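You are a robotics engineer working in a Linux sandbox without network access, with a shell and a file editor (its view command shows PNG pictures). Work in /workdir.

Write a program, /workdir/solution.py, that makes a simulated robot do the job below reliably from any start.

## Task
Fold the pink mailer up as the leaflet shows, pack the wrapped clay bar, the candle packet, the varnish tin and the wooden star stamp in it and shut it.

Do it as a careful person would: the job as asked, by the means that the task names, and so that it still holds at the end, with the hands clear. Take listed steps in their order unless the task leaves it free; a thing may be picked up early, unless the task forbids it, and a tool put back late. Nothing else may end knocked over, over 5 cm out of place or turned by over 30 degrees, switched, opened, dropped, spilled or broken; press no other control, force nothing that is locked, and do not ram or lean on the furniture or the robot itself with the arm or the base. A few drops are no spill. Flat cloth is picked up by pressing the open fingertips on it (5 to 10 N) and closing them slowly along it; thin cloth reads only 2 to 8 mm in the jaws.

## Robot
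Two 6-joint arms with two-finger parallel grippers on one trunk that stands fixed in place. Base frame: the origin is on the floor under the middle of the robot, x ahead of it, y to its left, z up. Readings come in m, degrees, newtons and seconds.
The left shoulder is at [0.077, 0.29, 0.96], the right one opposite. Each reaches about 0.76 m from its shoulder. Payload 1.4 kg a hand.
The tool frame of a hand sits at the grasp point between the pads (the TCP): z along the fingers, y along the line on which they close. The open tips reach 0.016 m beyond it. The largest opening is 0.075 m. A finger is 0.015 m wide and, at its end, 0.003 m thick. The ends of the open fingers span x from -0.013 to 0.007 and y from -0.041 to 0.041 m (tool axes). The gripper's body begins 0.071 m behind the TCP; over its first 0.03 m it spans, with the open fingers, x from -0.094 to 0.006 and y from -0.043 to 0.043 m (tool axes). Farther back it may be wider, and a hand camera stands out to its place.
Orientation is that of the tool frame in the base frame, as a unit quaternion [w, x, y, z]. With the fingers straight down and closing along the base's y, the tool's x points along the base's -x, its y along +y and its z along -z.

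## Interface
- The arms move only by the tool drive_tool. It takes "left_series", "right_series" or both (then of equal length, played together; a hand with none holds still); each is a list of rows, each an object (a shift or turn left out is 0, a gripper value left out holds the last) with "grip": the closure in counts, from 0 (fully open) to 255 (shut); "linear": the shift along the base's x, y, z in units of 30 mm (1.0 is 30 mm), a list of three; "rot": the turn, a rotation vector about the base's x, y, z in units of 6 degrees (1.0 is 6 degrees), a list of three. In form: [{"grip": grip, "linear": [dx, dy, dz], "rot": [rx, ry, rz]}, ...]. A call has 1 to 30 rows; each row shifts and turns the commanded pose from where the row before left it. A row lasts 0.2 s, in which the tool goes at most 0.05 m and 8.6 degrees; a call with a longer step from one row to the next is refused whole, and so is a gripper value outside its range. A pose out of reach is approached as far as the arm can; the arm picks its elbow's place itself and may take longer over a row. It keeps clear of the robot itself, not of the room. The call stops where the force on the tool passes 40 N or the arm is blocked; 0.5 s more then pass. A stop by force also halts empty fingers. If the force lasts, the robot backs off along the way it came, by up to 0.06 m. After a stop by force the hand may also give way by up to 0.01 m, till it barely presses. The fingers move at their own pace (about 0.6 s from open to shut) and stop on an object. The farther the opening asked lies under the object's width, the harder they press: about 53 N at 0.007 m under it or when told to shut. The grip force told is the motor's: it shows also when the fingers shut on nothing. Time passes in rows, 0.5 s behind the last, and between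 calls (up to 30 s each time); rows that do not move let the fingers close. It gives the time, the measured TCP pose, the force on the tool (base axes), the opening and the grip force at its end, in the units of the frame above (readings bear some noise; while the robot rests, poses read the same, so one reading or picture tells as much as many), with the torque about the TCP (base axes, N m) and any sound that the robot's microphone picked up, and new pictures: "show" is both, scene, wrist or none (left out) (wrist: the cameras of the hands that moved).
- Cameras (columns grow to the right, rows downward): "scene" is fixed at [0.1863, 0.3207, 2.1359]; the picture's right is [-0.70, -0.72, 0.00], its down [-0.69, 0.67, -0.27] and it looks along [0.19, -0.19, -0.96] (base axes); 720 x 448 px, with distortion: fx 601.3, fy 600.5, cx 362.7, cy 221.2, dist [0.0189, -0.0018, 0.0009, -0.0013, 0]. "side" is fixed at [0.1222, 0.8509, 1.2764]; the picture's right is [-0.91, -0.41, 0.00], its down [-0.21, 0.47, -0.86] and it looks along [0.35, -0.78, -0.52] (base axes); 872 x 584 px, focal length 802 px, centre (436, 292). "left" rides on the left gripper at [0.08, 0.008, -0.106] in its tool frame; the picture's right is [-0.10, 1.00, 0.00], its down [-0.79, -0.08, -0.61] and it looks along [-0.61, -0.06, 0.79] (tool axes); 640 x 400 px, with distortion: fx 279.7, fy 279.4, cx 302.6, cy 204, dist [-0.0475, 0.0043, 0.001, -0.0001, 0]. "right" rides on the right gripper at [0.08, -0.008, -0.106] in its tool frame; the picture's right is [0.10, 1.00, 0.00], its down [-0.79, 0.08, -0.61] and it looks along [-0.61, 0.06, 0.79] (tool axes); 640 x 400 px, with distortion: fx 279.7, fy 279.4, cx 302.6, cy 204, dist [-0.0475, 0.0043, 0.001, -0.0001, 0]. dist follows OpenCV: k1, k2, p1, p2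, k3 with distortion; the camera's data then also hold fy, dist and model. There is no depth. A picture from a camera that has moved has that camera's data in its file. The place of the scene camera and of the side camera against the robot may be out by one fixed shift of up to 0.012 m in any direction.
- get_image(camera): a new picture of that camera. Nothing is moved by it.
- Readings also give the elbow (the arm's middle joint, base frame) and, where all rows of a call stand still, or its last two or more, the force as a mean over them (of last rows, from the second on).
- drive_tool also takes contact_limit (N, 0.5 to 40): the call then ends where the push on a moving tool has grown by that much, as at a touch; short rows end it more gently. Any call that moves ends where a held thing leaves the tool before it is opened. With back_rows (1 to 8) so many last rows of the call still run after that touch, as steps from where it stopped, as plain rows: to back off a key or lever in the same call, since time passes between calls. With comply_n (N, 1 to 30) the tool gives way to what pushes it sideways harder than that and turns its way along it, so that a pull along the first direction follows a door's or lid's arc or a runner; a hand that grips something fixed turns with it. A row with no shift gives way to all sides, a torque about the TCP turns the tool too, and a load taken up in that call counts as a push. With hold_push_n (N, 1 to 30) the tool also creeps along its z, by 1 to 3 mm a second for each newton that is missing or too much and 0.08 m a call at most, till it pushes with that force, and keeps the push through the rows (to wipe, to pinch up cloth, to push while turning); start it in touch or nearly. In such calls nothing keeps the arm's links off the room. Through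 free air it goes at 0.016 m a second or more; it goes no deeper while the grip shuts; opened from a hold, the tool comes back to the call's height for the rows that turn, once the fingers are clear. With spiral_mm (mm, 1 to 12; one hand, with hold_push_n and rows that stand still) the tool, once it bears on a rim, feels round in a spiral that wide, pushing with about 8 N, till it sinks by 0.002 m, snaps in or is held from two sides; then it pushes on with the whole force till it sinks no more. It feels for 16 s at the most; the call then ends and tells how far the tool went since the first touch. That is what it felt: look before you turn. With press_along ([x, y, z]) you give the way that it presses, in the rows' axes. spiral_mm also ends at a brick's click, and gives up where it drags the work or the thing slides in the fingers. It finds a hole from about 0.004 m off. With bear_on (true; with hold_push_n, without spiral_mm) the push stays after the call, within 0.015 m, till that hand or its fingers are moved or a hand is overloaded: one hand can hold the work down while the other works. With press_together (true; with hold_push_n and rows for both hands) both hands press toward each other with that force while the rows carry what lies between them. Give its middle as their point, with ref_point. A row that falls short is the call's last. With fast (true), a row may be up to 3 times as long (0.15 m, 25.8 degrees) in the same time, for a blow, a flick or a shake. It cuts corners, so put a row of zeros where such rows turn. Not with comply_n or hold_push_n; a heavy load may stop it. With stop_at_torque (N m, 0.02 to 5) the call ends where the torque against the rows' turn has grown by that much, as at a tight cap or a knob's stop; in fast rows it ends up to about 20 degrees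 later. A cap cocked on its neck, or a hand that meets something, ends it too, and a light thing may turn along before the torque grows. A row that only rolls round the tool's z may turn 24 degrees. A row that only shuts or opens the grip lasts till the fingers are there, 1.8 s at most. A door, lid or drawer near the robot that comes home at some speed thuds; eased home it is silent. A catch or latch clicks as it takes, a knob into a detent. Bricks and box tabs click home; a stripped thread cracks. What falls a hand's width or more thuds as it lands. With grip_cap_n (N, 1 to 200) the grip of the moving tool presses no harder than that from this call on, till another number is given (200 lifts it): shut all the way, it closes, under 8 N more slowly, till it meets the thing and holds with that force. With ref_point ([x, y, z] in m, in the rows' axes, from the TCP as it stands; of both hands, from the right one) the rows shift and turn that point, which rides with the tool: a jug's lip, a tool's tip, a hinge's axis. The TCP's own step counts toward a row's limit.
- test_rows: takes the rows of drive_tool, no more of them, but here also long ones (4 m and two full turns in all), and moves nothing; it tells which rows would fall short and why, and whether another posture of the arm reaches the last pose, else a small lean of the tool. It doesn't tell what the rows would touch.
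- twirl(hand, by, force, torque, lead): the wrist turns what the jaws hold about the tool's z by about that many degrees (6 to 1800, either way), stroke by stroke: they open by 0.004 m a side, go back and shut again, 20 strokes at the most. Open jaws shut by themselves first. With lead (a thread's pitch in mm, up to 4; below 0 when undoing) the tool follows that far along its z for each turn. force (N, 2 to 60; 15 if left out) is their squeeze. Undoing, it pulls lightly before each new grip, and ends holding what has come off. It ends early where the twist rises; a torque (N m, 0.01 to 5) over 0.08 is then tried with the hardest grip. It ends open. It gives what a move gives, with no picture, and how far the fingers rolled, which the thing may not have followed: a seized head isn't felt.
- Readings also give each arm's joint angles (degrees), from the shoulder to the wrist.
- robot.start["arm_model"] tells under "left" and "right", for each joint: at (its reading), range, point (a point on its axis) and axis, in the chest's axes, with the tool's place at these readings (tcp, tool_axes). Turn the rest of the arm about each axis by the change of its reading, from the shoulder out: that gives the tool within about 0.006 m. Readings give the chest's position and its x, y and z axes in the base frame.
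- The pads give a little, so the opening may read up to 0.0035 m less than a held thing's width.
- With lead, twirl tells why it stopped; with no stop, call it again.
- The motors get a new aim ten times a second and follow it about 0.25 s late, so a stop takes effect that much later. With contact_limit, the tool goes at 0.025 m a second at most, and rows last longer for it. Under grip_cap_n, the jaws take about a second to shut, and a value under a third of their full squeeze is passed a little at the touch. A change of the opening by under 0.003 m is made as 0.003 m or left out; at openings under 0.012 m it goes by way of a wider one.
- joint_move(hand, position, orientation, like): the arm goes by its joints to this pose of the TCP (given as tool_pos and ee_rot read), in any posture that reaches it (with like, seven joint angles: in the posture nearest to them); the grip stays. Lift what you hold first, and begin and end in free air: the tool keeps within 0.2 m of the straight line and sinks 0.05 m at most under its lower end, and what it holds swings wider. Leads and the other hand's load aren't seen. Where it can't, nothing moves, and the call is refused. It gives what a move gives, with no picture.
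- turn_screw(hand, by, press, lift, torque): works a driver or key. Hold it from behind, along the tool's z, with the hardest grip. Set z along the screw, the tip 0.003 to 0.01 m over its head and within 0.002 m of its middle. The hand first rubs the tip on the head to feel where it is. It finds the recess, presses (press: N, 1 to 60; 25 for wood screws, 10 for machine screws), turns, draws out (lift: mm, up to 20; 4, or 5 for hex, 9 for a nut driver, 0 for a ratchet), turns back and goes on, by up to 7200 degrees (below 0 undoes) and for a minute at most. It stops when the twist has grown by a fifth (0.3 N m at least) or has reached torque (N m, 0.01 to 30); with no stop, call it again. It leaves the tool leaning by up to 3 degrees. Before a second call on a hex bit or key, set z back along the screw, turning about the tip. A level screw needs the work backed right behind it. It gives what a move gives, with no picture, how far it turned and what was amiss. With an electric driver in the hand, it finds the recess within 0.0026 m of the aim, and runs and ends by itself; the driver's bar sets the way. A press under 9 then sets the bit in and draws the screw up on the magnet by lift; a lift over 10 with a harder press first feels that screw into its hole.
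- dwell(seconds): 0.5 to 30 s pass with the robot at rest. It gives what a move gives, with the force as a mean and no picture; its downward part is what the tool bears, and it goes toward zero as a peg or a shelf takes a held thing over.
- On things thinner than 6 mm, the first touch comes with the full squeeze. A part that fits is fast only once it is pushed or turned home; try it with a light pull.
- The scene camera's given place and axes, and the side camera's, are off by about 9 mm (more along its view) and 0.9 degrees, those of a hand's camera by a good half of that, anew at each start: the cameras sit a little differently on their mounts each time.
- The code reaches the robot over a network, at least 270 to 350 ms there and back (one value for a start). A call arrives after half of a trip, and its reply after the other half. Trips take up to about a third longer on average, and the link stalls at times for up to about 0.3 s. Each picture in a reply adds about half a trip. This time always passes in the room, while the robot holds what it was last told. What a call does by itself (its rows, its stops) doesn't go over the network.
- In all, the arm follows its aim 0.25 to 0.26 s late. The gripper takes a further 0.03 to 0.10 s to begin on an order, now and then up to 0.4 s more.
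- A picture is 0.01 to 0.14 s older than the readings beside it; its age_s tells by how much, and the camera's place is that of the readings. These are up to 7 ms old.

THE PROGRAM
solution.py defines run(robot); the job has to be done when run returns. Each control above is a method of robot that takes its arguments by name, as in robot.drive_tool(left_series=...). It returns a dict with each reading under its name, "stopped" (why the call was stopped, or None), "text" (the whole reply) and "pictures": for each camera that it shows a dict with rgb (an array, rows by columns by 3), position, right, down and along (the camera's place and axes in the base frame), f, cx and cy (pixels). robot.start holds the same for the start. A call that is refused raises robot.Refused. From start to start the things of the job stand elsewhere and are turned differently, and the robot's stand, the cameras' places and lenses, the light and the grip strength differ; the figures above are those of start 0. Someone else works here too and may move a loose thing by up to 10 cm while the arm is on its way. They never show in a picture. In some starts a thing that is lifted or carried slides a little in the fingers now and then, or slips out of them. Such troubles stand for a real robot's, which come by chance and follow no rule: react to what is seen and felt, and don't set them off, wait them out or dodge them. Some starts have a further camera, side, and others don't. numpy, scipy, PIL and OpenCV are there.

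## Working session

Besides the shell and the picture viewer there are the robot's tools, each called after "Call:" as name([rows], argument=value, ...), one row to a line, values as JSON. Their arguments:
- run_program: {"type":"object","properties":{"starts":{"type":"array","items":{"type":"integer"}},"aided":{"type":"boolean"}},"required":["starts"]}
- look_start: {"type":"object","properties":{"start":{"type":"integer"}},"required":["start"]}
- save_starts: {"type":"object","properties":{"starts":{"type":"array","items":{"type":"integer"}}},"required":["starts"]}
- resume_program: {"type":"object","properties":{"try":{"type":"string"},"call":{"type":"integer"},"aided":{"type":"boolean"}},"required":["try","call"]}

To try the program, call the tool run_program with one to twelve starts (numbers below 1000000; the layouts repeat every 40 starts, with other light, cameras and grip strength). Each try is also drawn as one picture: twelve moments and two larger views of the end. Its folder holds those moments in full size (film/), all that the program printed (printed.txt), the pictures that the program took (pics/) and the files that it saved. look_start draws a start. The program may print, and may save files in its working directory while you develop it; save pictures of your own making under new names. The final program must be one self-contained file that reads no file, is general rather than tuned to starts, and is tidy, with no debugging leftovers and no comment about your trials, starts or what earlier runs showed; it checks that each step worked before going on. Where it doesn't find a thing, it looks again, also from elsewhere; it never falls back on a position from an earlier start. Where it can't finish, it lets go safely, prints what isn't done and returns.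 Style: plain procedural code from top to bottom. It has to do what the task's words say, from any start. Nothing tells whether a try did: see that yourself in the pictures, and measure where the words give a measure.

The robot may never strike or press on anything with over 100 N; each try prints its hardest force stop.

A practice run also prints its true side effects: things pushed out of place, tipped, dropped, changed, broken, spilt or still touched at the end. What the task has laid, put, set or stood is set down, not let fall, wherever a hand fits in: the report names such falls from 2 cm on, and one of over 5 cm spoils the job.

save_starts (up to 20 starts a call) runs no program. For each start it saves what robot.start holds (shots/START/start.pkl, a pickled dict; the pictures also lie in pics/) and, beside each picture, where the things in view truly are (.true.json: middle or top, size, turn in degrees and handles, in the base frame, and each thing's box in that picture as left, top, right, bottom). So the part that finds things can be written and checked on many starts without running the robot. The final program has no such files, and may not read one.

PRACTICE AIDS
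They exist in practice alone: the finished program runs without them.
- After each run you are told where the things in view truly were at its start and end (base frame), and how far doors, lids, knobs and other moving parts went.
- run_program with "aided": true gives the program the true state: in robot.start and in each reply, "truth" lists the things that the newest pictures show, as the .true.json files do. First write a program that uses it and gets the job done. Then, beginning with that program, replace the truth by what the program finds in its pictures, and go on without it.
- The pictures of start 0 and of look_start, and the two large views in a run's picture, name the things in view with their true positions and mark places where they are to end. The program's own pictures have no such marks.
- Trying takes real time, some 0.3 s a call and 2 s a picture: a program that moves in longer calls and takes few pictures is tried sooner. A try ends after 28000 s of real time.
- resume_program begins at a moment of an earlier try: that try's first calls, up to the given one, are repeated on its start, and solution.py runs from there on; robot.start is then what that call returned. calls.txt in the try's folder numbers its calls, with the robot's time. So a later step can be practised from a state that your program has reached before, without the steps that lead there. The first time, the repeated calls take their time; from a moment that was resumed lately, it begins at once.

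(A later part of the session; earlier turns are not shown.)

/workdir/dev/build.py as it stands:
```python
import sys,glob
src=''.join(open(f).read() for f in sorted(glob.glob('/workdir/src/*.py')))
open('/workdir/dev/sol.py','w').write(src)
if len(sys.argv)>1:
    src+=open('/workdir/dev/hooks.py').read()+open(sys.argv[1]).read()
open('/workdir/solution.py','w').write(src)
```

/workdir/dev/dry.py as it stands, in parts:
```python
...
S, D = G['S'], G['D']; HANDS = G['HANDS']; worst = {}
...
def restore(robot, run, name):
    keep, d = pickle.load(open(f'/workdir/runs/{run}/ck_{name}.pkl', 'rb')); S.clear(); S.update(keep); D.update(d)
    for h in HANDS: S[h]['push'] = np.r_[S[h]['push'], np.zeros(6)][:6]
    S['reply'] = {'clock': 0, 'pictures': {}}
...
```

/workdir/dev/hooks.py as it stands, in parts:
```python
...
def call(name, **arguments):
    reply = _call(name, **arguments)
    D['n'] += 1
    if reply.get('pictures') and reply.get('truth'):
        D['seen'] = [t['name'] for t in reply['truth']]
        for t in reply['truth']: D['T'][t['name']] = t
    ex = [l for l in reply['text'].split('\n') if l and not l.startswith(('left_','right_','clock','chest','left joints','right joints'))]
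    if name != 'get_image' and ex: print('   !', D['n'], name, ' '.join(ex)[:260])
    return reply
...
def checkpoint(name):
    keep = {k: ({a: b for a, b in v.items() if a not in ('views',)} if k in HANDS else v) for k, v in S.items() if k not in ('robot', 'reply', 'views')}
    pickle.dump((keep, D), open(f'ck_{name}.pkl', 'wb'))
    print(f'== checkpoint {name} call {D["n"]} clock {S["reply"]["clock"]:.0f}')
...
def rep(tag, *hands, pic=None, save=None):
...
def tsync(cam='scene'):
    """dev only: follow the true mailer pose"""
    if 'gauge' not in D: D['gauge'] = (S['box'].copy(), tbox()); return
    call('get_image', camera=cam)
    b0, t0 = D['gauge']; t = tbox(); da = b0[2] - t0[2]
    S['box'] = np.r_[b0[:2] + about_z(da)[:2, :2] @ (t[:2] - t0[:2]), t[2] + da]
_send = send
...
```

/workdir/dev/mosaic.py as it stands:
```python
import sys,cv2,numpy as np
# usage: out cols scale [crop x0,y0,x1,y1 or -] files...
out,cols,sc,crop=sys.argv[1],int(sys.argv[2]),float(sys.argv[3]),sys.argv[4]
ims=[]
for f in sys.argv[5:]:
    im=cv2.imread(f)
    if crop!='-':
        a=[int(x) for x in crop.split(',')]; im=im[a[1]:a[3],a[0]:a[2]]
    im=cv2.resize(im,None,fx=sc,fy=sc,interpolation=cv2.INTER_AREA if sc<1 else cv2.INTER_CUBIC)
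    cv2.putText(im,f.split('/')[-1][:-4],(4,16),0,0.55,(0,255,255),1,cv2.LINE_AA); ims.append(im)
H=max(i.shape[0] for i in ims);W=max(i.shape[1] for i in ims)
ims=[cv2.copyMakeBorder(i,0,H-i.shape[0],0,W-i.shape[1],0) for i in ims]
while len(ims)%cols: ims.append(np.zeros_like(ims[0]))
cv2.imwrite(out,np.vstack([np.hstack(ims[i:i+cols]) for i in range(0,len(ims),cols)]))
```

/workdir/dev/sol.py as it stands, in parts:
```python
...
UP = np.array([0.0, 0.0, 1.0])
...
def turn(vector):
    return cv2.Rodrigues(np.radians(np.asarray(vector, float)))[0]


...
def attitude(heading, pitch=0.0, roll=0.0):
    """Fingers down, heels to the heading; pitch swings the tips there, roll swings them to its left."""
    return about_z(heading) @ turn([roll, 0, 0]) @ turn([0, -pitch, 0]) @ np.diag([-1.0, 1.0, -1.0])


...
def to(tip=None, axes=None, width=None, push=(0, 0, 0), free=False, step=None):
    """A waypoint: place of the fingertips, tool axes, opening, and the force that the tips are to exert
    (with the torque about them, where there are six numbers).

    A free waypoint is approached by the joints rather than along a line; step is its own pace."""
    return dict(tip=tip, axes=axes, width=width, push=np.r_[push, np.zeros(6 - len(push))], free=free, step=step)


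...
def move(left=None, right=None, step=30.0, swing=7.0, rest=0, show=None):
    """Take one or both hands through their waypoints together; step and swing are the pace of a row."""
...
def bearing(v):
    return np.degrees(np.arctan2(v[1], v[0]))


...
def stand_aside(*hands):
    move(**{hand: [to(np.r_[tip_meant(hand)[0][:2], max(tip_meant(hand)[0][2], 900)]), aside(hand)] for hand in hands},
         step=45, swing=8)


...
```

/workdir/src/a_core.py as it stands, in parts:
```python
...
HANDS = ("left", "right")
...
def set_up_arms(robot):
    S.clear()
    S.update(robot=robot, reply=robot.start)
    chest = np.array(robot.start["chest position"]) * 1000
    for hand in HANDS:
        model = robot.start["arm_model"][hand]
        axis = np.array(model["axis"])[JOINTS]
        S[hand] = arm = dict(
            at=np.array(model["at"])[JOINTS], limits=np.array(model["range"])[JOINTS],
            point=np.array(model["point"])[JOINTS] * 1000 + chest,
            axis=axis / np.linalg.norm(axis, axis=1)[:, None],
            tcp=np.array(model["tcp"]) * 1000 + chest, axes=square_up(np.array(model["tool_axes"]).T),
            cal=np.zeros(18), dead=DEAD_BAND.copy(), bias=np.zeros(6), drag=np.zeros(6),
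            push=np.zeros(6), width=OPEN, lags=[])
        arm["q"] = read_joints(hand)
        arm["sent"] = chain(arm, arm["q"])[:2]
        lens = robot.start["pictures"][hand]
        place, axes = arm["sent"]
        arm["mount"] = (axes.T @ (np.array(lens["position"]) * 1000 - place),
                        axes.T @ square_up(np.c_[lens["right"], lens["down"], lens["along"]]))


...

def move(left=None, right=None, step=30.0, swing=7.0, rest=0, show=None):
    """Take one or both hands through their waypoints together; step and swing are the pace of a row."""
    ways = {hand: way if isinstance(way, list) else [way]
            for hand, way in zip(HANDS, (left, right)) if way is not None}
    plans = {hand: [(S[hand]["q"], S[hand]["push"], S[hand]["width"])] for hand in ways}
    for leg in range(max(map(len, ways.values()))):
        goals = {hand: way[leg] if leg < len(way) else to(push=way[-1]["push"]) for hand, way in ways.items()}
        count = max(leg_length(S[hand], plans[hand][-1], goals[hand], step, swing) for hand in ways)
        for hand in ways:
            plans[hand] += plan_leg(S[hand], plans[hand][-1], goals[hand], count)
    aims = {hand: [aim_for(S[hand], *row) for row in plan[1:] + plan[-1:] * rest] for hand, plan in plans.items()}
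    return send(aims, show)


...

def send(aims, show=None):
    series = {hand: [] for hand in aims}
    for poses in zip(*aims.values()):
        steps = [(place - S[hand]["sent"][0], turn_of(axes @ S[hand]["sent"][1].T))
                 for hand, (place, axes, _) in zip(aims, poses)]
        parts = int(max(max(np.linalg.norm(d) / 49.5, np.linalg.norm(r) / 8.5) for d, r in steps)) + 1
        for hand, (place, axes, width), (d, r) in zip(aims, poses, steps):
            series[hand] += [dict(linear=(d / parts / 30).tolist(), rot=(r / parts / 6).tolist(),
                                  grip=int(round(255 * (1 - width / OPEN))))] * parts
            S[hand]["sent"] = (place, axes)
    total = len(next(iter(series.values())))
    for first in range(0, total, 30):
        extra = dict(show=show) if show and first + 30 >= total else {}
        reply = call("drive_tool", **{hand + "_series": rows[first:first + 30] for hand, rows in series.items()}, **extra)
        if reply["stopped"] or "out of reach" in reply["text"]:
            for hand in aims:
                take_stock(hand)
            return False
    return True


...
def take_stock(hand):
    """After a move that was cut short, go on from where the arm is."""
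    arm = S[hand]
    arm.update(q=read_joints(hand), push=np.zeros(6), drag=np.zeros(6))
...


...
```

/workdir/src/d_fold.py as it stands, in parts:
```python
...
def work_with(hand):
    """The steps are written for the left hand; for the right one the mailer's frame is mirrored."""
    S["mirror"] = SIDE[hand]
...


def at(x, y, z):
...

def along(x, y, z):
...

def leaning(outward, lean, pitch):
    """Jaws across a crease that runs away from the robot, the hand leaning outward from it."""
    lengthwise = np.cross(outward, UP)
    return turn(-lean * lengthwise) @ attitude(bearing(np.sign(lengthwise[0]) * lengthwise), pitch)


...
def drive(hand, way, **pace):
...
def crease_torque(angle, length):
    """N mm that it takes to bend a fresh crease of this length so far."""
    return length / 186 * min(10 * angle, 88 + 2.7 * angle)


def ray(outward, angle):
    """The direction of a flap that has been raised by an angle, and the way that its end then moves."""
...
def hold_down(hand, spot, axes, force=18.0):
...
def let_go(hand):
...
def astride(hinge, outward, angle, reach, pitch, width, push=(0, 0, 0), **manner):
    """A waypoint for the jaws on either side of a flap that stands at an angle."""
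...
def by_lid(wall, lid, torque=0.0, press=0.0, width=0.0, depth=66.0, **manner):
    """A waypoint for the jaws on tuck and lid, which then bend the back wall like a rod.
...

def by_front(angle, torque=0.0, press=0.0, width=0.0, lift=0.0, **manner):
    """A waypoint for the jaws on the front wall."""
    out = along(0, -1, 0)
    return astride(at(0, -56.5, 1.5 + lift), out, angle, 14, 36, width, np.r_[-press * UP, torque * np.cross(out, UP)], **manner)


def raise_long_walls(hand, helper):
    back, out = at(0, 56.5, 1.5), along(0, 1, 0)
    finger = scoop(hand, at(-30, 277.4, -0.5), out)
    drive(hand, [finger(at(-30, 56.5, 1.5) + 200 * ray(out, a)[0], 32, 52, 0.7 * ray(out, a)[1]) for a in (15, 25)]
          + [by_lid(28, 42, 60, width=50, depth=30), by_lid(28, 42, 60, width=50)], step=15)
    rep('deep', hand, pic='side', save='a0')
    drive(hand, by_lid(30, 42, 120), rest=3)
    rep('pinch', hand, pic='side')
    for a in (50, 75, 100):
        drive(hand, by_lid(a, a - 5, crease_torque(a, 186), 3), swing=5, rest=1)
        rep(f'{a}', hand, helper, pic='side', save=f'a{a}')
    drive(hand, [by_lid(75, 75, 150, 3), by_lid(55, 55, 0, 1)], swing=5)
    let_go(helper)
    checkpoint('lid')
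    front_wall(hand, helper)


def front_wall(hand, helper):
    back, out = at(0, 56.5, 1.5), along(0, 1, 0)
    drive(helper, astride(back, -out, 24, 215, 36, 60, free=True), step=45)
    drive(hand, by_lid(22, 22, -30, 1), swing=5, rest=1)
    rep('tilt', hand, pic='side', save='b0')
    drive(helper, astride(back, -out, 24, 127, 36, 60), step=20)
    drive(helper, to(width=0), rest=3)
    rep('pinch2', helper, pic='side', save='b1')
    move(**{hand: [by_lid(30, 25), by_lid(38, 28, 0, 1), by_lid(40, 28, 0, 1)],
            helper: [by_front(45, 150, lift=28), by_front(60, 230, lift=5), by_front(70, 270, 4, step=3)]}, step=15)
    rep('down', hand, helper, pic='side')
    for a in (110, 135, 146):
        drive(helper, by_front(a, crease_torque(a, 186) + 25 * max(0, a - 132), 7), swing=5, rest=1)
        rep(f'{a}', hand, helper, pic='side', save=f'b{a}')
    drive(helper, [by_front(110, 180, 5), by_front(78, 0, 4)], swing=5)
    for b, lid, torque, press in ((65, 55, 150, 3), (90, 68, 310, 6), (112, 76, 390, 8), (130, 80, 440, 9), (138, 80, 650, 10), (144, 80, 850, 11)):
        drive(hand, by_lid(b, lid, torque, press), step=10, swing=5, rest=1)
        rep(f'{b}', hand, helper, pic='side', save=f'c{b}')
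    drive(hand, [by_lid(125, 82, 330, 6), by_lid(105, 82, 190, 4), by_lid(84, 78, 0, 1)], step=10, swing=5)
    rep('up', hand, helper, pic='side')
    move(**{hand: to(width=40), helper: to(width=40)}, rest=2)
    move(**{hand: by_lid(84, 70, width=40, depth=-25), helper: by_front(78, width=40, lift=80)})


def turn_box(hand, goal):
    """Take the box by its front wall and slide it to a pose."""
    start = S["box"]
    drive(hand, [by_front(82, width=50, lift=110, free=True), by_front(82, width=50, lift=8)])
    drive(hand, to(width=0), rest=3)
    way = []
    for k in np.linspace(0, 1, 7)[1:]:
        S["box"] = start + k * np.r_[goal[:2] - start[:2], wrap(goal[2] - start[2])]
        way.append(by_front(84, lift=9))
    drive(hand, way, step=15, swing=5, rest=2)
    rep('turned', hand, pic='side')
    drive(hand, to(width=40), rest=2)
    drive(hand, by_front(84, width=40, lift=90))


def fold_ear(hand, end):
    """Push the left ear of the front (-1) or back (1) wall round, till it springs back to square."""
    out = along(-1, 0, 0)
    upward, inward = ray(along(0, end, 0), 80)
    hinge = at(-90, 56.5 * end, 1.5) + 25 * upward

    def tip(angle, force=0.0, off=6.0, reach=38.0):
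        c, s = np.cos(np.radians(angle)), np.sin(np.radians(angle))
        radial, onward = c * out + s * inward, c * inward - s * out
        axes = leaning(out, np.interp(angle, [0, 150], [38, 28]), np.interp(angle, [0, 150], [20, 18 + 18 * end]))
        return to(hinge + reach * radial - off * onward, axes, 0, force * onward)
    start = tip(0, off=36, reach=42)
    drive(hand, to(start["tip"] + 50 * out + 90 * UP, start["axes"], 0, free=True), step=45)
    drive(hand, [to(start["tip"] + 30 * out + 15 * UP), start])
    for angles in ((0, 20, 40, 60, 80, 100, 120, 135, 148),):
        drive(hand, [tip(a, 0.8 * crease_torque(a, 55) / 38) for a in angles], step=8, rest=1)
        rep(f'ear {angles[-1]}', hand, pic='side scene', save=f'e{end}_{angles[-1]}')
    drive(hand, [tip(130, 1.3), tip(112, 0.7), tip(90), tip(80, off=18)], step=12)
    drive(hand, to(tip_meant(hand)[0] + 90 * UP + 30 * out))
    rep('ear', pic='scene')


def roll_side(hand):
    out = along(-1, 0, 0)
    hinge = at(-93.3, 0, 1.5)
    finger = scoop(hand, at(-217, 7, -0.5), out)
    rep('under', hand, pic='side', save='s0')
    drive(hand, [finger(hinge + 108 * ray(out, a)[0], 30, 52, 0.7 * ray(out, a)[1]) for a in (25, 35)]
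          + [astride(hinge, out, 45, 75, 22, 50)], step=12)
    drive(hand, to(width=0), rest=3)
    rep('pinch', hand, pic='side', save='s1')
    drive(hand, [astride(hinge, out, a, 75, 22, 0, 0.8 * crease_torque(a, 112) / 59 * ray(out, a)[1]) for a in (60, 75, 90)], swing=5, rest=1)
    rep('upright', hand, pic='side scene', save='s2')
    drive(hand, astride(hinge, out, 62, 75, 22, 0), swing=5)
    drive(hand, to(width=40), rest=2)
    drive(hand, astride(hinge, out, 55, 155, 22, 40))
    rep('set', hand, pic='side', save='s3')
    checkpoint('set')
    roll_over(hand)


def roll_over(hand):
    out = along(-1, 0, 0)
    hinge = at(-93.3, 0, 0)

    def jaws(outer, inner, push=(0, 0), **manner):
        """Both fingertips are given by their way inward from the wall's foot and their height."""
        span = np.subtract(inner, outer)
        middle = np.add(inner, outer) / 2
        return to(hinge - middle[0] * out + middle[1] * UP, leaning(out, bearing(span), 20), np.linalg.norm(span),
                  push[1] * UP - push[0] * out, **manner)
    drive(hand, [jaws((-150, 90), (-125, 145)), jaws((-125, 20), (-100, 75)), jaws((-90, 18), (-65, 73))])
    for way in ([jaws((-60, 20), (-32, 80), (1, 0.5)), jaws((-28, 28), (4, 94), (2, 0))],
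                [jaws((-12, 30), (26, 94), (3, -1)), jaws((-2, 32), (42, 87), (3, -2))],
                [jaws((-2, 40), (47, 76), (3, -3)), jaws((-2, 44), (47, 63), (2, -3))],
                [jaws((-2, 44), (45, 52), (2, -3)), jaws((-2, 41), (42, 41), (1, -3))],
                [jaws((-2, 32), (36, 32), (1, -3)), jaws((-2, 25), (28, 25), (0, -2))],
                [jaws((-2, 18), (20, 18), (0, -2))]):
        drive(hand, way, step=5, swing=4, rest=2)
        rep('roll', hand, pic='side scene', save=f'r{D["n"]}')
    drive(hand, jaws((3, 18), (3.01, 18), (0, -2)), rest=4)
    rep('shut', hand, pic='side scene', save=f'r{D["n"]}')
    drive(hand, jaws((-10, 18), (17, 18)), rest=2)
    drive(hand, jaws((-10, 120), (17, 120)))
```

```bash
cd /workdir; export OMP_NUM_THREADS=1 OPENBLAS_NUM_THREADS=1
python3 - <<'E'
s=open('src/d_fold.py').read()
s=s.replace('''def roll_side(hand):''','''def nudge_wall(hand, end):
    """Push the front (-1) or back (1) wall upright again, near its left corner."""
    out = along(-1, 0, 0)
    axes, inward = leaning(out, 66, 22), along(0, -end, 0)
    drive(hand, to(at(-190, 96 * end, 100), axes, 0, free=True), step=45)
    drive(hand, [to(at(-130, 96 * end, 45)), to(at(-76, 96 * end, 28)), to(at(-76, 65 * end, 30), push=5 * inward, step=6)], rest=1)
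    rep('nudge', hand, pic='side scene', save=f'n{end}')
    drive(hand, [to(at(-76, 90 * end, 30), step=5), to(at(-130, 96 * end, 45)), to(at(-190, 96 * end, 100))])


def roll_side(hand):''')
s=s.replace("for a in (60, 75, 90)], swing=5","for a in (60, 72, 82)], swing=5")
s=s.replace("astride(hinge, out, 62, 75, 22, 0), swing=5","astride(hinge, out, 58, 75, 22, 0), swing=5")
s=s.replace("jaws((-28, 28), (4, 94), (2, 0))","jaws((-28, 28), (4, 94), (1.5, 0))").replace("(26, 94), (3, -1)","(26, 94), (2, -1)").replace("(42, 87), (3, -2)","(42, 87), (2, -2)").replace("(47, 76), (3, -3)","(47, 76), (1.5, -3)").replace("(47, 63), (2, -3)","(47, 63), (1, -3)").replace("(45, 52), (2, -3)","(45, 52), (1, -3)")
open('src/d_fold.py','w').write(s)
E
cat > dev/e3.py <<'E'
def run(robot):
    restore(robot,'046_start13','ears'); D['tolerant']=True
    hand, holder = work_with('left')
    nudge_wall(hand,1); nudge_wall(hand,-1)
    rep('',pic='scene')
    roll_side(hand)
    rep('',pic='side scene',save='E'); checkpoint('side')
E
python3 dev/build.py dev/e3.py; python3 dev/dry.py
```

```text
rows 222
```

Call:
resume_program(try="046_start13", call=142, aided=true)

```text
start 13: the program ran to its end; ended at 365 s after 52 calls; force stops 0; side effects: kit box is still touched; picture: runs/047_start13/film.png
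truly, at the start (base frame, m): pink mailer middle [0.466, -0.103, 0.741], turned -84.0 degrees; wrapped clay bar middle [0.591, 0.197, 0.749], turned 14.0 degrees; pink mailer inside top [0.47, -0.103, 0.743], turned -84.0 degrees; candle packet middle [0.428, 0.214, 0.749], turned 76.0 degrees; varnish tin middle [0.506, -0.365, 0.749], turned 58.0 degrees; wooden star stamp middle [0.551, -0.446, 0.749], turned -12.0 degrees; pink mailer right front ear middle [0.393, -0.226, 0.741], turned to -0.0 degrees (shut 90.0, open 0.0); pink mailer front wall middle [0.381, -0.112, 0.741], turned to 0.0 degrees (shut 90.0, open 0.0); pink mailer right outer wall middle [0.478, -0.225, 0.741], turned to -0.0 degrees (shut 90.0, open 0.0); pink mailer right wall top middle [0.482, -0.258, 0.741], turned to 0.0 degrees (shut 90.0, open 0.0); pink mailer right inner wall middle [0.485, -0.29, 0.741], turned to 0.0 degrees (shut 90.0, open 0.0); pink mailer left front ear middle [0.37, 0.003, 0.741], turned to -0.0 degrees (shut 90.0, open 0.0); pink mailer right back ear middle [0.562, -0.209, 0.741], turned to 0.0 degrees (shut 90.0, open 0.0); pink mailer left wall top middle [0.45, 0.052, 0.741], turned to 0.0 degrees (shut 90.0, open 0.0); pink mailer left outer wall middle [0.454, 0.019, 0.741], turned to -0.0 degrees (shut 90.0, open 0.0); pink mailer left inner wall middle [0.447, 0.084, 0.741], turned to 0.0 degrees (shut 90.0, open 0.0)
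truly, at the end (base frame, m): pink mailer middle [0.436, 0.007, 0.741], turned -88.0 degrees; wrapped clay bar middle [0.586, 0.223, 0.749], turned -13.0 degrees; pink mailer inside top [0.44, 0.007, 0.743], turned -88.0 degrees; candle packet middle [0.483, 0.25, 0.749], turned 119.0 degrees; varnish tin middle [0.506, -0.365, 0.749], turned 58.0 degrees; wooden star stamp middle [0.551, -0.446, 0.749], turned -12.0 degrees; pink mailer front wall middle [0.373, 0.004, 0.77], turned to 77.9 degrees (shut 90.0, open 0.0); pink mailer left inner wall middle [0.432, 0.109, 0.809], turned to 66.7 degrees (shut 90.0, open 0.0); pink mailer back wall middle [0.499, 0.009, 0.77], turned to 76.9 degrees (shut 90.0, open 0.0); pink mailer left wall top middle [0.431, 0.135, 0.793], turned to 32.0 degrees (shut 90.0, open 0.0); pink mailer right outer wall middle [0.441, -0.116, 0.742], turned to 0.4 degrees (shut 90.0, open 0.0); pink mailer right front ear middle [0.378, -0.11, 0.769], turned to -1.1 degrees (shut 90.0, open 0.0); pink mailer left front ear middle [0.395, 0.097, 0.774], turned to 85.8 degrees (shut 90.0, open 0.0); pink mailer right back ear middle [0.507, -0.105, 0.768], turned to -9.5 degrees (shut 90.0, open 0.0); pink mailer left back ear middle [0.471, 0.102, 0.775], turned to 79.9 degrees (shut 90.0, open 0.0); pink mailer left outer wall middle [0.432, 0.117, 0.766], turned to 54.2 degrees (shut 90.0, open 0.0)
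truly, parts that move: pink mailer right front ear turns from 90 (shut) to 0 (open) degrees: -0 at the start, -1.2 to -0 on the way, -1.1 at the end; pink mailer front wall turns from 90 (shut) to 0 (open) degrees: 0 at the start, 0 to 92.4 on the way, 77.9 at the end; pink mailer right outer wall turns from 90 (shut) to 0 (open) degrees: -0 at the start, -0 to 0.4 on the way, 0.4 at the end; pink mailer right wall top turns from 90 (shut) to 0 (open) degrees: 0 at the start, -0.1 to 0 on the way, -0.1 at the end; pink mailer right inner wall turns from 90 (shut) to 0 (open) degrees: 0 at the start, 0 to 0 on the way, 0 at the end; pink mailer left front ear turns from 90 (shut) to 0 (open) degrees: -0 at the start, -1.3 to 157.2 on the way, 85.8 at the end; pink mailer right back ear turns from 90 (shut) to 0 (open) degrees: 0 at the start, -10.2 to 0 on the way, -9.5 at the end; pink mailer left wall top turns from 90 (shut) to 0 (open) degrees: 0 at the start, -3.3 to 61.9 on the way, 32 at the end
```

```bash
cd /workdir; cat runs/047*/out.txt | sed -E 's/ R\[[^]]*\]//g; s/ (RFE|RBE)=-?[0-9]+//g' | cut -c1-230
```

```text
[146] nudge |l [-79.7  64.6  26.1] e[-3.7 -0.3 -3.8] F[ 2 -3  0] w0 | M[435.   7. -87.] z1 t0 LBE=80 B=92 F=67 LFE=86
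[151] nudge |l [-78.2 -62.9  34.1] e[-2.2  2.2  4.1] F[ 2  5 -1] w0 | M[436.   7. -88.] z1 t0 LFE=86 F=92 B=78 LBE=80
[153]  | M[436.   7. -88.] z1 t0 F=79 B=78 LFE=86 LBE=80 LID=-37
[155] seat |l [-193.9   -6.3    2.8] e[ 0.4  0.5 -0.7] F[ 4  0 -9] w50 | 
[156] top |l [-188.6    0.7   32.6] e[ 0.9 -0.2  2.3] F[ 3 -1  5] w50 | 
[158] under |l [-187.8   -2.9   43.6] e[-4.7 -3.8 -8.6] F[2 0 3] w50 | M[436.   7. -88.] z1 t0 LI=6 LT=6 F=79 B=77 LO=11 LFE=86 LBE=80
[161] pinch |l [-152.9    1.7   49.5] e[-6.6  1.9 -4.9] F[ 2  0 -2] w2 | M[436.   7. -88.] z1 t0 LI=3 LT=4 LO=39 F=79 B=77 LBE=80 LFE=86
[164] upright |l [-98.8   0.9  77.8] e[5.  1.1 2.1] F[ 3  0 -6] w2 | M[436.   7. -88.] z1 t0 LI=-4 LT=-3 LO=88 F=79 LFE=89 LBE=89 B=76
[168] set |l [-182.6    8.3  133.2] e[-0.4  8.4  4.8] F[-2 -3  3] w40 | M[436.   7. -88.] z1 t0 F=79 B=76 LI=1 LT=1 LFE=86 LBE=80
== checkpoint set call 168 clock 332
[172] roll |l [-107.    -2.1   62.1] e[-1.7 -2.   1.2] F[ 4  2 -2] w73 | M[436.   7. -88.] z1 t0 LT=6 LI=4 LO=90 LFE=90 LBE=90 F=79 B=74
[175] roll |l [-75.3  -0.5  58.9] e[-2.  -0.4 -0.6] F[ 4  1 -5] w70 | M[436.   7. -88.] z1 t0 LT=42 LI=12 LO=94 LFE=116 LBE=105 F=79 B=74
[178] roll |l [-70.6   0.6  52.2] e[ 0.2  0.7 -1.2] F[  3   1 -10] w53 | M[436.   7. -88.] z1 t0 LT=62 LI=29 LO=94 LFE=114 LBE=109 F=78 B=75
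[181] roll |l [-70.    1.2  50.3] e[3.3 1.3 9.4] F[ 2  0 -5] w44 | M[436.   7. -88.] z1 t0 LT=44 LI=68 LO=94 LFE=112 LBE=107 F=78 B=74
[184] roll |l [-80.5   3.7  38. ] e[-0.1  3.8 13.1] F[  1   3 -15] w30 | M[436.   7. -88.] z1 t0 LI=104 LT=37 LO=91 LFE=95 LBE=95 F=77 B=74
[187] roll |l [-83.9   3.1  37. ] e[ 0.5  3.2 19. ] F[  2   3 -16] w25 | M[436.   7. -88.] z1 t0 LT=37 LI=111 LO=90 LBE=90 LFE=90 F=77 B=75
[190] shut |l [-86.9   4.1  37.8] e[ 3.5  4.2 19.9] F[ 1  2 -9] w20 | M[436.   7. -88.] z1 t0 LT=40 LI=115 LO=90 LBE=89 LFE=90 F=78 B=76
[194]  | M[436.   7. -88.] z1 t0 F=78 LI=67 B=77 LT=32 LFE=86 LBE=80 LO=54
== checkpoint side call 194 clock 364
```

```bash
cd /workdir; R=runs/047_start13; ls $R | grep side | tr '\n' ' '; python3 dev/mosaic.py tmp/m.png 3 1.6 300,230,560,440 $R/r173_side.png $R/r176_side.png $R/r179_side.png $R/r182_side.png $R/r188_side.png $R/E_side.png
```

```text
E_side.png ck_side.pkl n-1_side.png n1_side.png r170_side.png r173_side.png r176_side.png r179_side.png r182_side.png r185_side.png r188_side.png s0_side.png s1_side.png s2_side.png s3_side.png 
```

View /workdir/tmp/m.png

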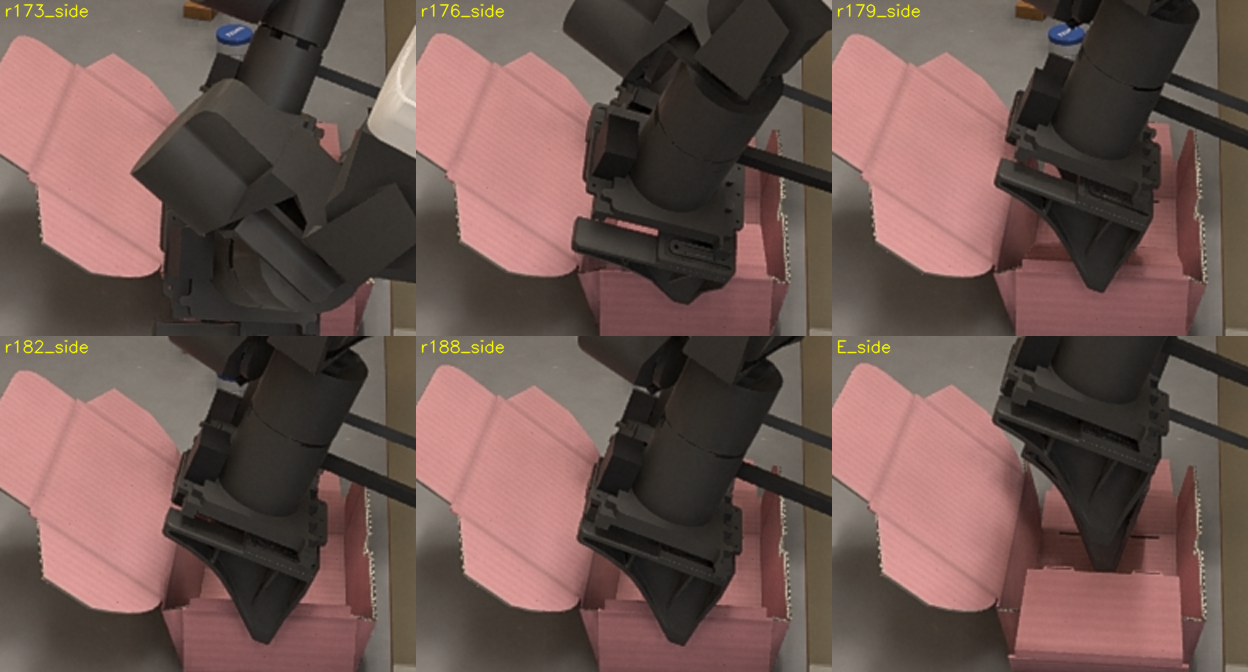

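```bash
cd /workdir; export OMP_NUM_THREADS=1 OPENBLAS_NUM_THREADS=1
python3 - <<'E'
s=open('src/d_fold.py').read()
s=s.replace('''def leaning(outward, lean, pitch):
    """Jaws across a crease that runs away from the robot, the hand leaning outward from it."""
    lengthwise = np.cross(outward, UP)
    return turn(-lean * lengthwise) @ attitude(bearing(np.sign(lengthwise[0]) * lengthwise), pitch)''','''def leaning(outward, lean, pitch, away=(1, 0, 0)):
    """Jaws across a crease, the heels pointing away along it, the hand leaning outward from it."""
    lengthwise = np.cross(outward, UP)
    return turn(-lean * lengthwise) @ attitude(bearing(np.sign(lengthwise @ away) * lengthwise), pitch)''')
s=s.replace("return length / 186 * min(10 * angle, 88 + 2.7 * angle)","return length / 186 * min(8 * angle, 70 + 2.2 * angle)")
a=s.index('def by_front'); b=s.index('def raise_long_walls')
s=s[:a]+'''def by_front(hand, angle, torque=0.0, press=0.0, width=0.0, lift=0.0, x=0.0, **manner):
    """A waypoint for the jaws on the front wall."""
    out, hinge = along(0, -1, 0), at(x, -56.5, 1.5 + lift)
    return to(hinge + 14 * ray(out, angle)[0], leaning(out, 90 - angle, 36, hinge - S[hand]["point"][0]), width,
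              np.r_[-press * UP, torque * np.cross(out, UP)], **manner)


'''+s[b:]
a=s.index("    move(**{hand: [by_lid(30, 25)"); b=s.index('def turn_box')
s=s[:a]+'''    move(**{hand: [by_lid(30, 25), by_lid(38, 28, 0, 1), by_lid(40, 28, 0, 1)],
            helper: [by_front(helper, 45, 120, lift=28), by_front(helper, 60, 190, lift=5), by_front(helper, 70, 220, 4, step=3)]}, step=15)
    for a in (110, 135, 149):
        drive(helper, by_front(helper, a, crease_torque(a, 186) + 35 * max(0, a - 132), np.interp(a, [110, 149], [7, 14])), swing=5, rest=1)
        rep(f'{a}', hand, helper, pic='side', save=f'b{a}')
    drive(helper, [by_front(helper, 110, 150, 7), by_front(helper, 80, 0, 8)], swing=5)
    for b, lid, torque, press in ((65, 55, 120, 3), (90, 68, 240, 6), (112, 76, 300, 8), (130, 80, 330, 9), (144, 82, 650, 10), (155, 84, 1000, 9), (165, 86, 1300, 7)):
        drive(hand, by_lid(b, lid, torque, press), step=10, swing=5, rest=1)
        rep(f'{b}', hand, helper, pic='side', save=f'c{b}')
    drive(hand, [by_lid(145, 84, 330, 5), by_lid(125, 84, 200, 4), by_lid(105, 86, 100, 3), by_lid(88, 88, 0, 1)], step=10, swing=5)
    rep('up', hand, helper, pic='side')
    move(**{hand: to(width=40), helper: to(width=40)}, rest=2)
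    move(**{hand: by_lid(86, 76, width=40, depth=-25), helper: by_front(helper, 80, width=40, lift=80)})


'''+s[b:]
a=s.index('def turn_box'); b=s.index('def fold_ear')
s=s[:a]+s[a:b].replace('by_front(','by_front(hand, ')+'''def hold_by_front(hand):
    drive(hand, [by_front(hand, 82, width=50, lift=110, x=35, free=True), by_front(hand, 82, width=50, lift=8, x=35)])
    drive(hand, to(width=0), rest=3)
    drive(hand, by_front(hand, 90, 60, 14, lift=8, x=35), rest=1)


'''+s[b:]
s=s.replace("((0, 20, 40, 60, 80, 100, 120, 135, 148),)","((0, 20, 40, 60, 80, 100, 120, 135, 148, 158),)").replace("0.8 * crease_torque(a, 55)","crease_torque(a, 55)").replace("0.8 * crease_torque(a, 112)","crease_torque(a, 112)")
a=s.index("                [jaws((-2, 44), (45, 52)"); b=s.index("        drive(hand, way, step=5, swing=4")
s=s[:a]+'''                [jaws((-2, 44), (47, 52), (0, -3)), jaws((-2, 38), (45, 38), (0, -4))],
                [jaws((-2, 26), (41, 26), (0, -5)), jaws((-2, 17), (36, 17), (0, -5))],
                [jaws((-2, 15), (26, 15), (0, -4))]):
'''+s[b:]
s=s.replace("jaws((3, 18), (3.01, 18), (0, -2)), rest=4)","jaws((3, 15), (3.01, 15), (0, -2)), rest=5)")
open('src/d_fold.py','w').write(s)
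E
cat > dev/e3.py <<'E'
def run(robot):
    restore(robot,'044_start13','lid'); D['tolerant']=True
    hand, holder = work_with('left')
    front_wall(hand, holder)
    rep('',pic='side'); tsync()
    stand_aside(hand); turn_box(holder, np.array([450.,0,-40])); stand_aside(holder)
    turn_box(hand, np.array([435.,0,-90])); o=S['box']; tsync(); print(o,S['box']); stand_aside(hand)
    checkpoint('A')
    hold_by_front(holder); rep('held',holder,pic='scene')
    fold_ear(hand,-1); fold_ear(hand,1); nudge_wall(hand,1)
    rep('',holder,pic='scene'); checkpoint('ears')
    roll_side(hand)
    rep('',pic='side scene',save='E'); checkpoint('side')
E
python3 dev/build.py dev/e3.py; python3 dev/dry.py
```

```text
rows 568
  table right (4.1, 'run:1023>front_wall:835')
  arms run:1023>front_wall:839 (13.1, '(17, 17)[array([  4.,   6., 180.]), array([-40., -62., 206.])]')
  arms run:1023>front_wall:841 (8.8, '(17, 17)[array([  6.,   5., 205.]), array([-40., -62., 206.])]')
```

Call:
resume_program(try="044_start13", call=74, aided=true)

```text
start 13: the program crashed; ended at 316 s after 82 calls; force stops 1, the hardest at 40 N; side effects: kit box is still touched; kit box front is still touched; picture: runs/048_start13/film.png
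truly, at the start (base frame, m): pink mailer middle [0.466, -0.103, 0.741], turned -84.0 degrees; wrapped clay bar middle [0.591, 0.197, 0.749], turned 14.0 degrees; pink mailer inside top [0.47, -0.103, 0.743], turned -84.0 degrees; candle packet middle [0.428, 0.214, 0.749], turned 76.0 degrees; varnish tin middle [0.506, -0.365, 0.749], turned 58.0 degrees; wooden star stamp middle [0.551, -0.446, 0.749], turned -12.0 degrees; pink mailer right front ear middle [0.393, -0.226, 0.741], turned to -0.0 degrees (shut 90.0, open 0.0); pink mailer front wall middle [0.381, -0.112, 0.741], turned to 0.0 degrees (shut 90.0, open 0.0); pink mailer right outer wall middle [0.478, -0.225, 0.741], turned to -0.0 degrees (shut 90.0, open 0.0); pink mailer right wall top middle [0.482, -0.258, 0.741], turned to 0.0 degrees (shut 90.0, open 0.0); pink mailer right inner wall middle [0.485, -0.29, 0.741], turned to 0.0 degrees (shut 90.0, open 0.0); pink mailer left front ear middle [0.37, 0.003, 0.741], turned to -0.0 degrees (shut 90.0, open 0.0); pink mailer right back ear middle [0.562, -0.209, 0.741], turned to 0.0 degrees (shut 90.0, open 0.0); pink mailer left wall top middle [0.45, 0.052, 0.741], turned to 0.0 degrees (shut 90.0, open 0.0); pink mailer left outer wall middle [0.454, 0.019, 0.741], turned to -0.0 degrees (shut 90.0, open 0.0); pink mailer left inner wall middle [0.447, 0.084, 0.741], turned to 0.0 degrees (shut 90.0, open 0.0)
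truly, at the end (base frame, m): pink mailer middle [0.444, -0.051, 0.741], turned -122.0 degrees; wrapped clay bar middle [0.586, 0.223, 0.749], turned -13.0 degrees; pink mailer inside top [0.447, -0.053, 0.743], turned -122.0 degrees; candle packet middle [0.494, 0.249, 0.749], turned 121.0 degrees; varnish tin middle [0.506, -0.365, 0.749], turned 58.0 degrees; wooden star stamp middle [0.551, -0.446, 0.749], turned -12.0 degrees; pink mailer front wall middle [0.388, -0.016, 0.769], turned to 72.3 degrees (shut 90.0, open 0.0); pink mailer right front ear middle [0.328, -0.114, 0.768], turned to -1.1 degrees (shut 90.0, open 0.0); pink mailer right outer wall middle [0.379, -0.155, 0.742], turned to 0.0 degrees (shut 90.0, open 0.0); pink mailer right wall top middle [0.362, -0.183, 0.742], turned to -0.0 degrees (shut 90.0, open 0.0); pink mailer back wall middle [0.501, -0.086, 0.769], turned to 70.0 degrees (shut 90.0, open 0.0); pink mailer right back ear middle [0.444, -0.186, 0.766], turned to -12.6 degrees (shut 90.0, open 0.0); pink mailer right inner wall middle [0.345, -0.211, 0.742], turned to 0.0 degrees (shut 90.0, open 0.0); pink mailer left front ear middle [0.457, 0.073, 0.772], turned to 26.1 degrees (shut 90.0, open 0.0); pink mailer left inner wall middle [0.543, 0.109, 0.742], turned to 0.0 degrees (shut 90.0, open 0.0); pink mailer left outer wall middle [0.509, 0.054, 0.742], turned to 0.0 degrees (shut 90.0, open 0.0)
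truly, parts that move: pink mailer right front ear turns from 90 (shut) to 0 (open) degrees: -0 at the start, -10.5 to 0.5 on the way, -1.1 at the end; pink mailer front wall turns from 90 (shut) to 0 (open) degrees: 0 at the start, 0 to 139.6 on the way, 72.3 at the end; pink mailer right outer wall turns from 90 (shut) to 0 (open) degrees: -0 at the start, -0 to 1.1 on the way, 0 at the end; pink mailer right wall top turns from 90 (shut) to 0 (open) degrees: 0 at the start, -0.1 to 0 on the way, -0 at the end; pink mailer right inner wall turns from 90 (shut) to 0 (open) degrees: 0 at the start, 0 to 0.1 on the way, 0 at the end; pink mailer left front ear turns from 90 (shut) to 0 (open) degrees: -0 at the start, -10.5 to 51.3 on the way, 26.1 at the end; pink mailer right back ear turns from 90 (shut) to 0 (open) degrees: 0 at the start, -13.2 to 0.2 on the way, -12.6 at the end; pink mailer left wall top turns from 90 (shut) to 0 (open) degrees: 0 at the start, -0.1 to 0 on the way, -0.1 at the end
Traceback (most recent call last):
  File "solution.py", line 1031, in run
    roll_side(hand)
    ~~~~~~~~~^^^^^^
  File "solution.py", line 905, in roll_side
    drive(hand, [finger(hinge + 108 * ray(out, a)[0], 30, 52, 0.7 * ray(out, a)[1]) for a in (25, 35)]
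                 ~~~~~~^^^^^^^^^^^^^^^^^^^^^^^^^^^^^^^^^^^^^^^^^^^^^^^^^^^^^^^^^^^^
TypeError: 'NoneType' object is not callable
```

```bash
cd /workdir; cat runs/048*/out.txt | sed -E 's/ R\[[^]]*\]//g; s/ (RFE|RBE|TK|RO)=-?[0-9]+//g; s/ +/ /g' | cut -c1-230
```

```text
[77] tilt |l [ 1. 198.5 57.1] e[ 1.1 -1.7 -2.4] F[-1 1 2] w2 | M[483. -70. -3.] z26 t26 B=47
[80] pinch2 |r [ 1.9 -60.5 51.9] e[ 2. -1. -1.2] F[3 3 0] w2 | M[483. -70. -3.] z25 t24 B=46
[83] 110 |l [ -2.7 183.5 84.7] e[-2.6 -3. 0.2] F[-1 -1 1] w2 |r [ -5.3 -60.4 8.4] e[-5.2 -8.6 -6.2] F[-4 0 3] w2 | M[478. -74. -4.] z1 t0 F=111 LID=-8 LO=1 B=37
[85] 135 |l [ -2.8 183.3 84.9] e[-2.7 -3.2 0.5] F[ 0 -1 1] w2 |r [ -4.2 -54.7 5.5] e[-4.1 -8. -5.9] F[-2 2 -3] w2 | M[479. -74. -3.] z1 t0 F=135 LID=-8 LFE=-1 B=38
 ! 86 drive_tool the right forearm leant on something, up to 7 N
[87] 149 |l [ -0.4 188.7 81.1] e[-0.3 2.3 -3.3] F[ 0 -2 3] w2 |r [ 2.4 -49.1 14.4] e[ 2.4 -4.5 5.7] F[-4 2 -4] w2 | M[484. -71. -2.] z7 t6 F=140 LFE=-10 B=37 LO=1
 ! 88 drive_tool the right forearm leant on something, up to 6 N
[90] 65 |l [ -4.1 127.1 136.5] e[-4. -9.4 3. ] F[ 0 -3 -2] w2 |r [ -4.8 -70.9 9.3] e[ -4.7 -11.9 -5.9] F[-2 1 -4] w2 | M[480. -80. -3.] z3 t1 F=82 LID=-8 LFE=-1 B=62 LO=1
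[92] 90 |l [ -5. 81.8 153.2] e[ -4.9 -10.7 3.7] F[ 0 -5 -5] w2 |r [ -3.6 -75.8 9. ] e[ -3.5 -16.8 -6.2] F[-2 2 -4] w2 | M[481. -86. -3.] z2 t0 F=83 LID=-13 LFE=-1 B=82 LO=1
[94] 112 |l [ -6.1 49.2 156.6] e[-6. -8.4 7.3] F[ 2 -4 -12] w2 |r [ -3.6 -76. 8.8] e[ -3.5 -17. -6.4] F[-2 2 -4] w2 | M[481. -86. -4.] z2 t0 F=82 LID=-23 LFE=-1 B=100 LO=1
[96] 130 |l [ -5.3 23. 138. ] e[ -5.2 -12.3 -3.2] F[ 0 1 -11] w2 |r [ -3.7 -75.8 8.8] e[ -3.5 -16.8 -6.4] F[-2 2 -3] w2 | M[481. -86. -4.] z2 t0 F=82 LID=-60 B=137 LFE=-1 LO=-1 LBE=-2
[98] 144 |l [ -6.8 16.2 134.2] e[-6.7 -6. 3. ] F[ 1 0 -19] w2 |r [ -3.6 -75.8 8.7] e[ -3.5 -16.8 -6.5] F[-3 2 -3] w2 | M[481. -86. -4.] z2 t0 F=82 LID=-63 B=143 LFE=-1 LO=-1 LBE=-11
[100] 155 |l [-10. 8.9 123. ] e[-9.9 -4.2 1.1] F[ 2 0 -27] w2 |r [ -3.2 -75.7 8.9] e[ -3.1 -16.7 -6.3] F[-3 2 -3] w2 | M[481. -86. -4.] z1 t0 F=82 LID=-66 B=148 LFE=-1 LBE=-24
 ! 101 drive_tool stops so far: 1 stopped in row 3 (left hand): the arm was blocked; the commanded pose is now the measured one
[102] 165 |l [ -5.9 0.1 131.7] e[0. 0. 0.] F[ 2 -1 -32] w2 |r [ -2.4 -76.9 9.7] e[ -2.3 -17.9 -5.5] F[-3 2 -4] w2 | M[481. -86. -4.] z1 t0 F=82 LID=-63 B=148 LFE=-1 LBE=-31
 ! 103 drive_tool stops so far: 1
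[104] up |l [ -3.1 41.7 158.5] e[ -3.1 -20.2 2.1] F[-2 4 3] w2 |r [ -2.2 -77.1 9.8] e[ -2. -18.1 -5.4] F[-3 2 -4] w2 | M[481. -86. -4.] z1 t0 F=82 LID=-22 LFE=-1 B=104
 ! 105 drive_tool stops so far: 1
 ! 106 drive_tool stops so far: 1
[107] | M[488. -74. 1.] z2 t0 F=78 B=80 LID=-29 LFE=-1
 ! 109 drive_tool stops so far: 1
 ! 110 drive_tool stops so far: 1
 ! 111 drive_tool stops so far: 1
 ! 112 drive_tool stops so far: 1
[113] turned |r [ 28.7 -32.6 48. ] e[28.7 25.5 23.6] F[-2 4 -8] w2 | M[465. 37. -39.] z4 t2 F=80 B=77 LFE=-1 LO=1 LID=-30
 ! 114 drive_tool stops so far: 1
 ! 115 drive_tool stops so far: 1
 ! 116 drive_tool stops so far: 1
 ! 117 drive_tool stops so far: 1
 ! 118 drive_tool stops so far: 1
 ! 119 drive_tool stops so far: 1
[120] turned |l [ -3.9 -59.8 14.1] e[ -3.8 -1.7 -10.2] F[-7 -5 19] w2 | M[432. 13. -88.] z3 t1 F=82 LFE=-1 B=73 LBE=-13
 ! 121 drive_tool stops so far: 1
 ! 122 drive_tool stops so far: 1
[435. 0. -90.] [432.3 2.2 -89.7]
 ! 124 drive_tool stops so far: 1
== checkpoint A call 124 clock 248
 ! 125 drive_tool stops so far: 1
 ! 126 drive_tool stops so far: 1
 ! 127 drive_tool stops so far: 1
[128] held |r [ 66.2 -59.8 10.4] e[ 31.1 -3.2 -13. ] F[-20 -2 -51] w0 | M[425. 11. -90.] z1 t0 F=74 B=72 LFE=-1 LID=-32
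 ! 129 drive_tool stops so far: 1
 ! 130 drive_tool stops so far: 1
 ! 131 drive_tool stops so far: 1
[133] ear 158 |l [-69.2 -60.9 13.7] e[-12.1 -19.5 -15.8] F[ 5 -2 -3] w0 | M[ 434. -32. -105.] z1 t0 LFE=51 F=75 B=71
 ! 134 drive_tool stops so far: 1
 ! 135 drive_tool stops so far: 1
[136] ear | M[ 437. -34. -108.] z1 t0 F=76 LFE=25 B=71
 ! 137 drive_tool stops so far: 1
 ! 138 drive_tool stops so far: 1
 ! 139 drive_tool stops so far: 1
[141] ear 158 |l [-64.7 54.2 27.2] e[-7.7 12.9 -2.2] F[ 7 6 -10] w0 | M[ 444. -51. -121.] z1 t0 LFE=40 F=72 LBE=-13 B=70
 ! 142 drive_tool stops so far: 1
 ! 143 drive_tool stops so far: 1
[144] ear | M[ 444. -51. -122.] z1 t0 F=72 B=70 LFE=26
 ! 145 drive_tool stops so far: 1
 ! 146 drive_tool stops so far: 1
[148] nudge |l [-78.1 36.3 4.4] e[ -2.1 -28.6 -25.5] F[6 4 3] w0 | M[ 444. -51. -122.] z1 t0 LFE=26 F=72 B=70
 ! 149 drive_tool stops so far: 1
[150] |r [ 72.7 -62.5 8.2] e[ 37.6 -5.9 -15.3] F[-22 -2 -54] w0 | M[ 444. -51. -122.] z1 t0 F=72 B=70 LFE=26
== checkpoint ears call 150 clock 297
 ! 151 drive_tool stops so far: 1
 ! 152 drive_tool stops so far: 2, the hardest at 40 N stopped in row 4 (left hand): the force on the tool passed its limit at 40 N (the readings are from after the stop); the commanded pose is now the measured one
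[152] seat |l [-213. -13.3 2.8] e[0. 0. 0.] F[ 10 -2 -15] w50 | 
 ! 153 drive_tool stops so far: 2, the hardest at 40 N
 ! 154 drive_tool stops so far: 2, the hardest at 40 N
[154] top |l [-171.1 -4.9 33.9] e[18.8 -5.9 3.6] F[-2 -2 8] w50 | 
 ! 155 drive_tool stops so far: 2, the hardest at 40 N
[156] under |l [-209.9 6.8 58.2] e[5. 5.9 8.8] F[-2 -2 2] w50 | M[ 444. -51. -122.] z1 t0 F=72 B=70 LFE=26
```

```bash
cd /workdir; export OMP_NUM_THREADS=1 OPENBLAS_NUM_THREADS=1
python3 - <<'E'
s=open('src/a_core.py').read()
s=s.replace("def move(left=None, right=None, step=30.0, swing=7.0, rest=0, show=None):","def move(left=None, right=None, step=30.0, swing=7.0, rest=0, show=None, **options):")
s=s.replace("return send(aims, show)","return send(aims, show, **options)").replace("def send(aims, show=None):","def send(aims, show=None, **options):")
s=s.replace("for hand, rows in series.items()}, **extra)","for hand, rows in series.items()}, **extra, **options)")
s=s.replace("""            for hand in aims:
                take_stock(hand)""","""            for hand in HANDS:
                take_stock(hand)""")
open('src/a_core.py','w').write(s)
s=open('dev/hooks.py').read()
s=s.replace("def send(aims, show=None):\n    ok = _send(aims, show)","def send(aims, show=None, **options):\n    ok = _send(aims, show, **options)")
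s=s.replace("    if name != 'get_image' and ex:","    ex = [l for l in ex if not l.startswith('stops so far')]\n    if name != 'get_image' and ex:")
open('dev/hooks.py','w').write(s)
s=open('dev/dry.py').read()
s=s.replace("def send(aims, show=None):","def send(aims, show=None, **options):")
open('dev/dry.py','w').write(s)
s=open('src/d_fold.py').read()
s=s.replace("for a in (110, 135, 149):","for a in (110, 135, 143):").replace("[110, 149], [7, 14]","[110, 143], [7, 11]").replace("(144, 82, 650, 10), (155, 84, 1000, 9), (165, 86, 1300, 7))","(146, 82, 720, 10))")
s=s.replace("drive(hand, [by_lid(145, 84, 330, 5), by_lid(125","drive(hand, [by_lid(138, 84, 330, 5), by_lid(125")
s=s.replace('''def roll_side(hand):''','''def clamp_ears(hand):
    """Take both ears of a side in one light pinch and slide it down, which draws both long walls upright."""
    axes = leaning(along(-1, 0, 0), 0, 22)
    drive(hand, [to(at(-90, 2, 110), axes, 36, free=True), to(at(-90, 2, 16), step=20)], rest=1)
    drive(hand, to(width=0), rest=6, grip_cap_n=5)
    rep(f'light {S["reply"][hand + "_grasp_force"]}', hand, pic='scene')
    drive(hand, to(at(-90, 2, 4), push=-12 * UP, step=2), rest=2)
    rep(f'down {S["reply"][hand + "_grasp_force"]}', hand, pic='scene')
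    drive(hand, to(push=-16 * UP), rest=3, grip_cap_n=200)
    rep(f'firm {S["reply"][hand + "_grasp_force"]}', hand, pic='scene side', save='clamp')


def roll_side(hand):''')
open('src/d_fold.py','w').write(s)
E
cat > dev/e3.py <<'E'
def run(robot):
    restore(robot,'046_start13','ears')
    hand, holder = work_with('right')
    let_go(hand); drive(hand, to(at(-170,0,150)))
    hold_down(holder, at(20,0,3), leaning(along(1,0,0),25,20))
    fold_ear(hand,-1); fold_ear(hand,1); nudge_wall(hand,1); nudge_wall(hand,-1)
    checkpoint('ears')
    clamp_ears(hand)
    let_go(holder)
    checkpoint('clamp')
    hand, holder = work_with('left')
    roll_side(hand)
    rep('',pic='side scene',save='E'); checkpoint('side')
E
python3 dev/build.py dev/e3.py; python3 dev/dry.py
```

```text
FAIL KeyError('right_grasp_force') ['run:1040', 'clamp_ears:905']
rows 196
```

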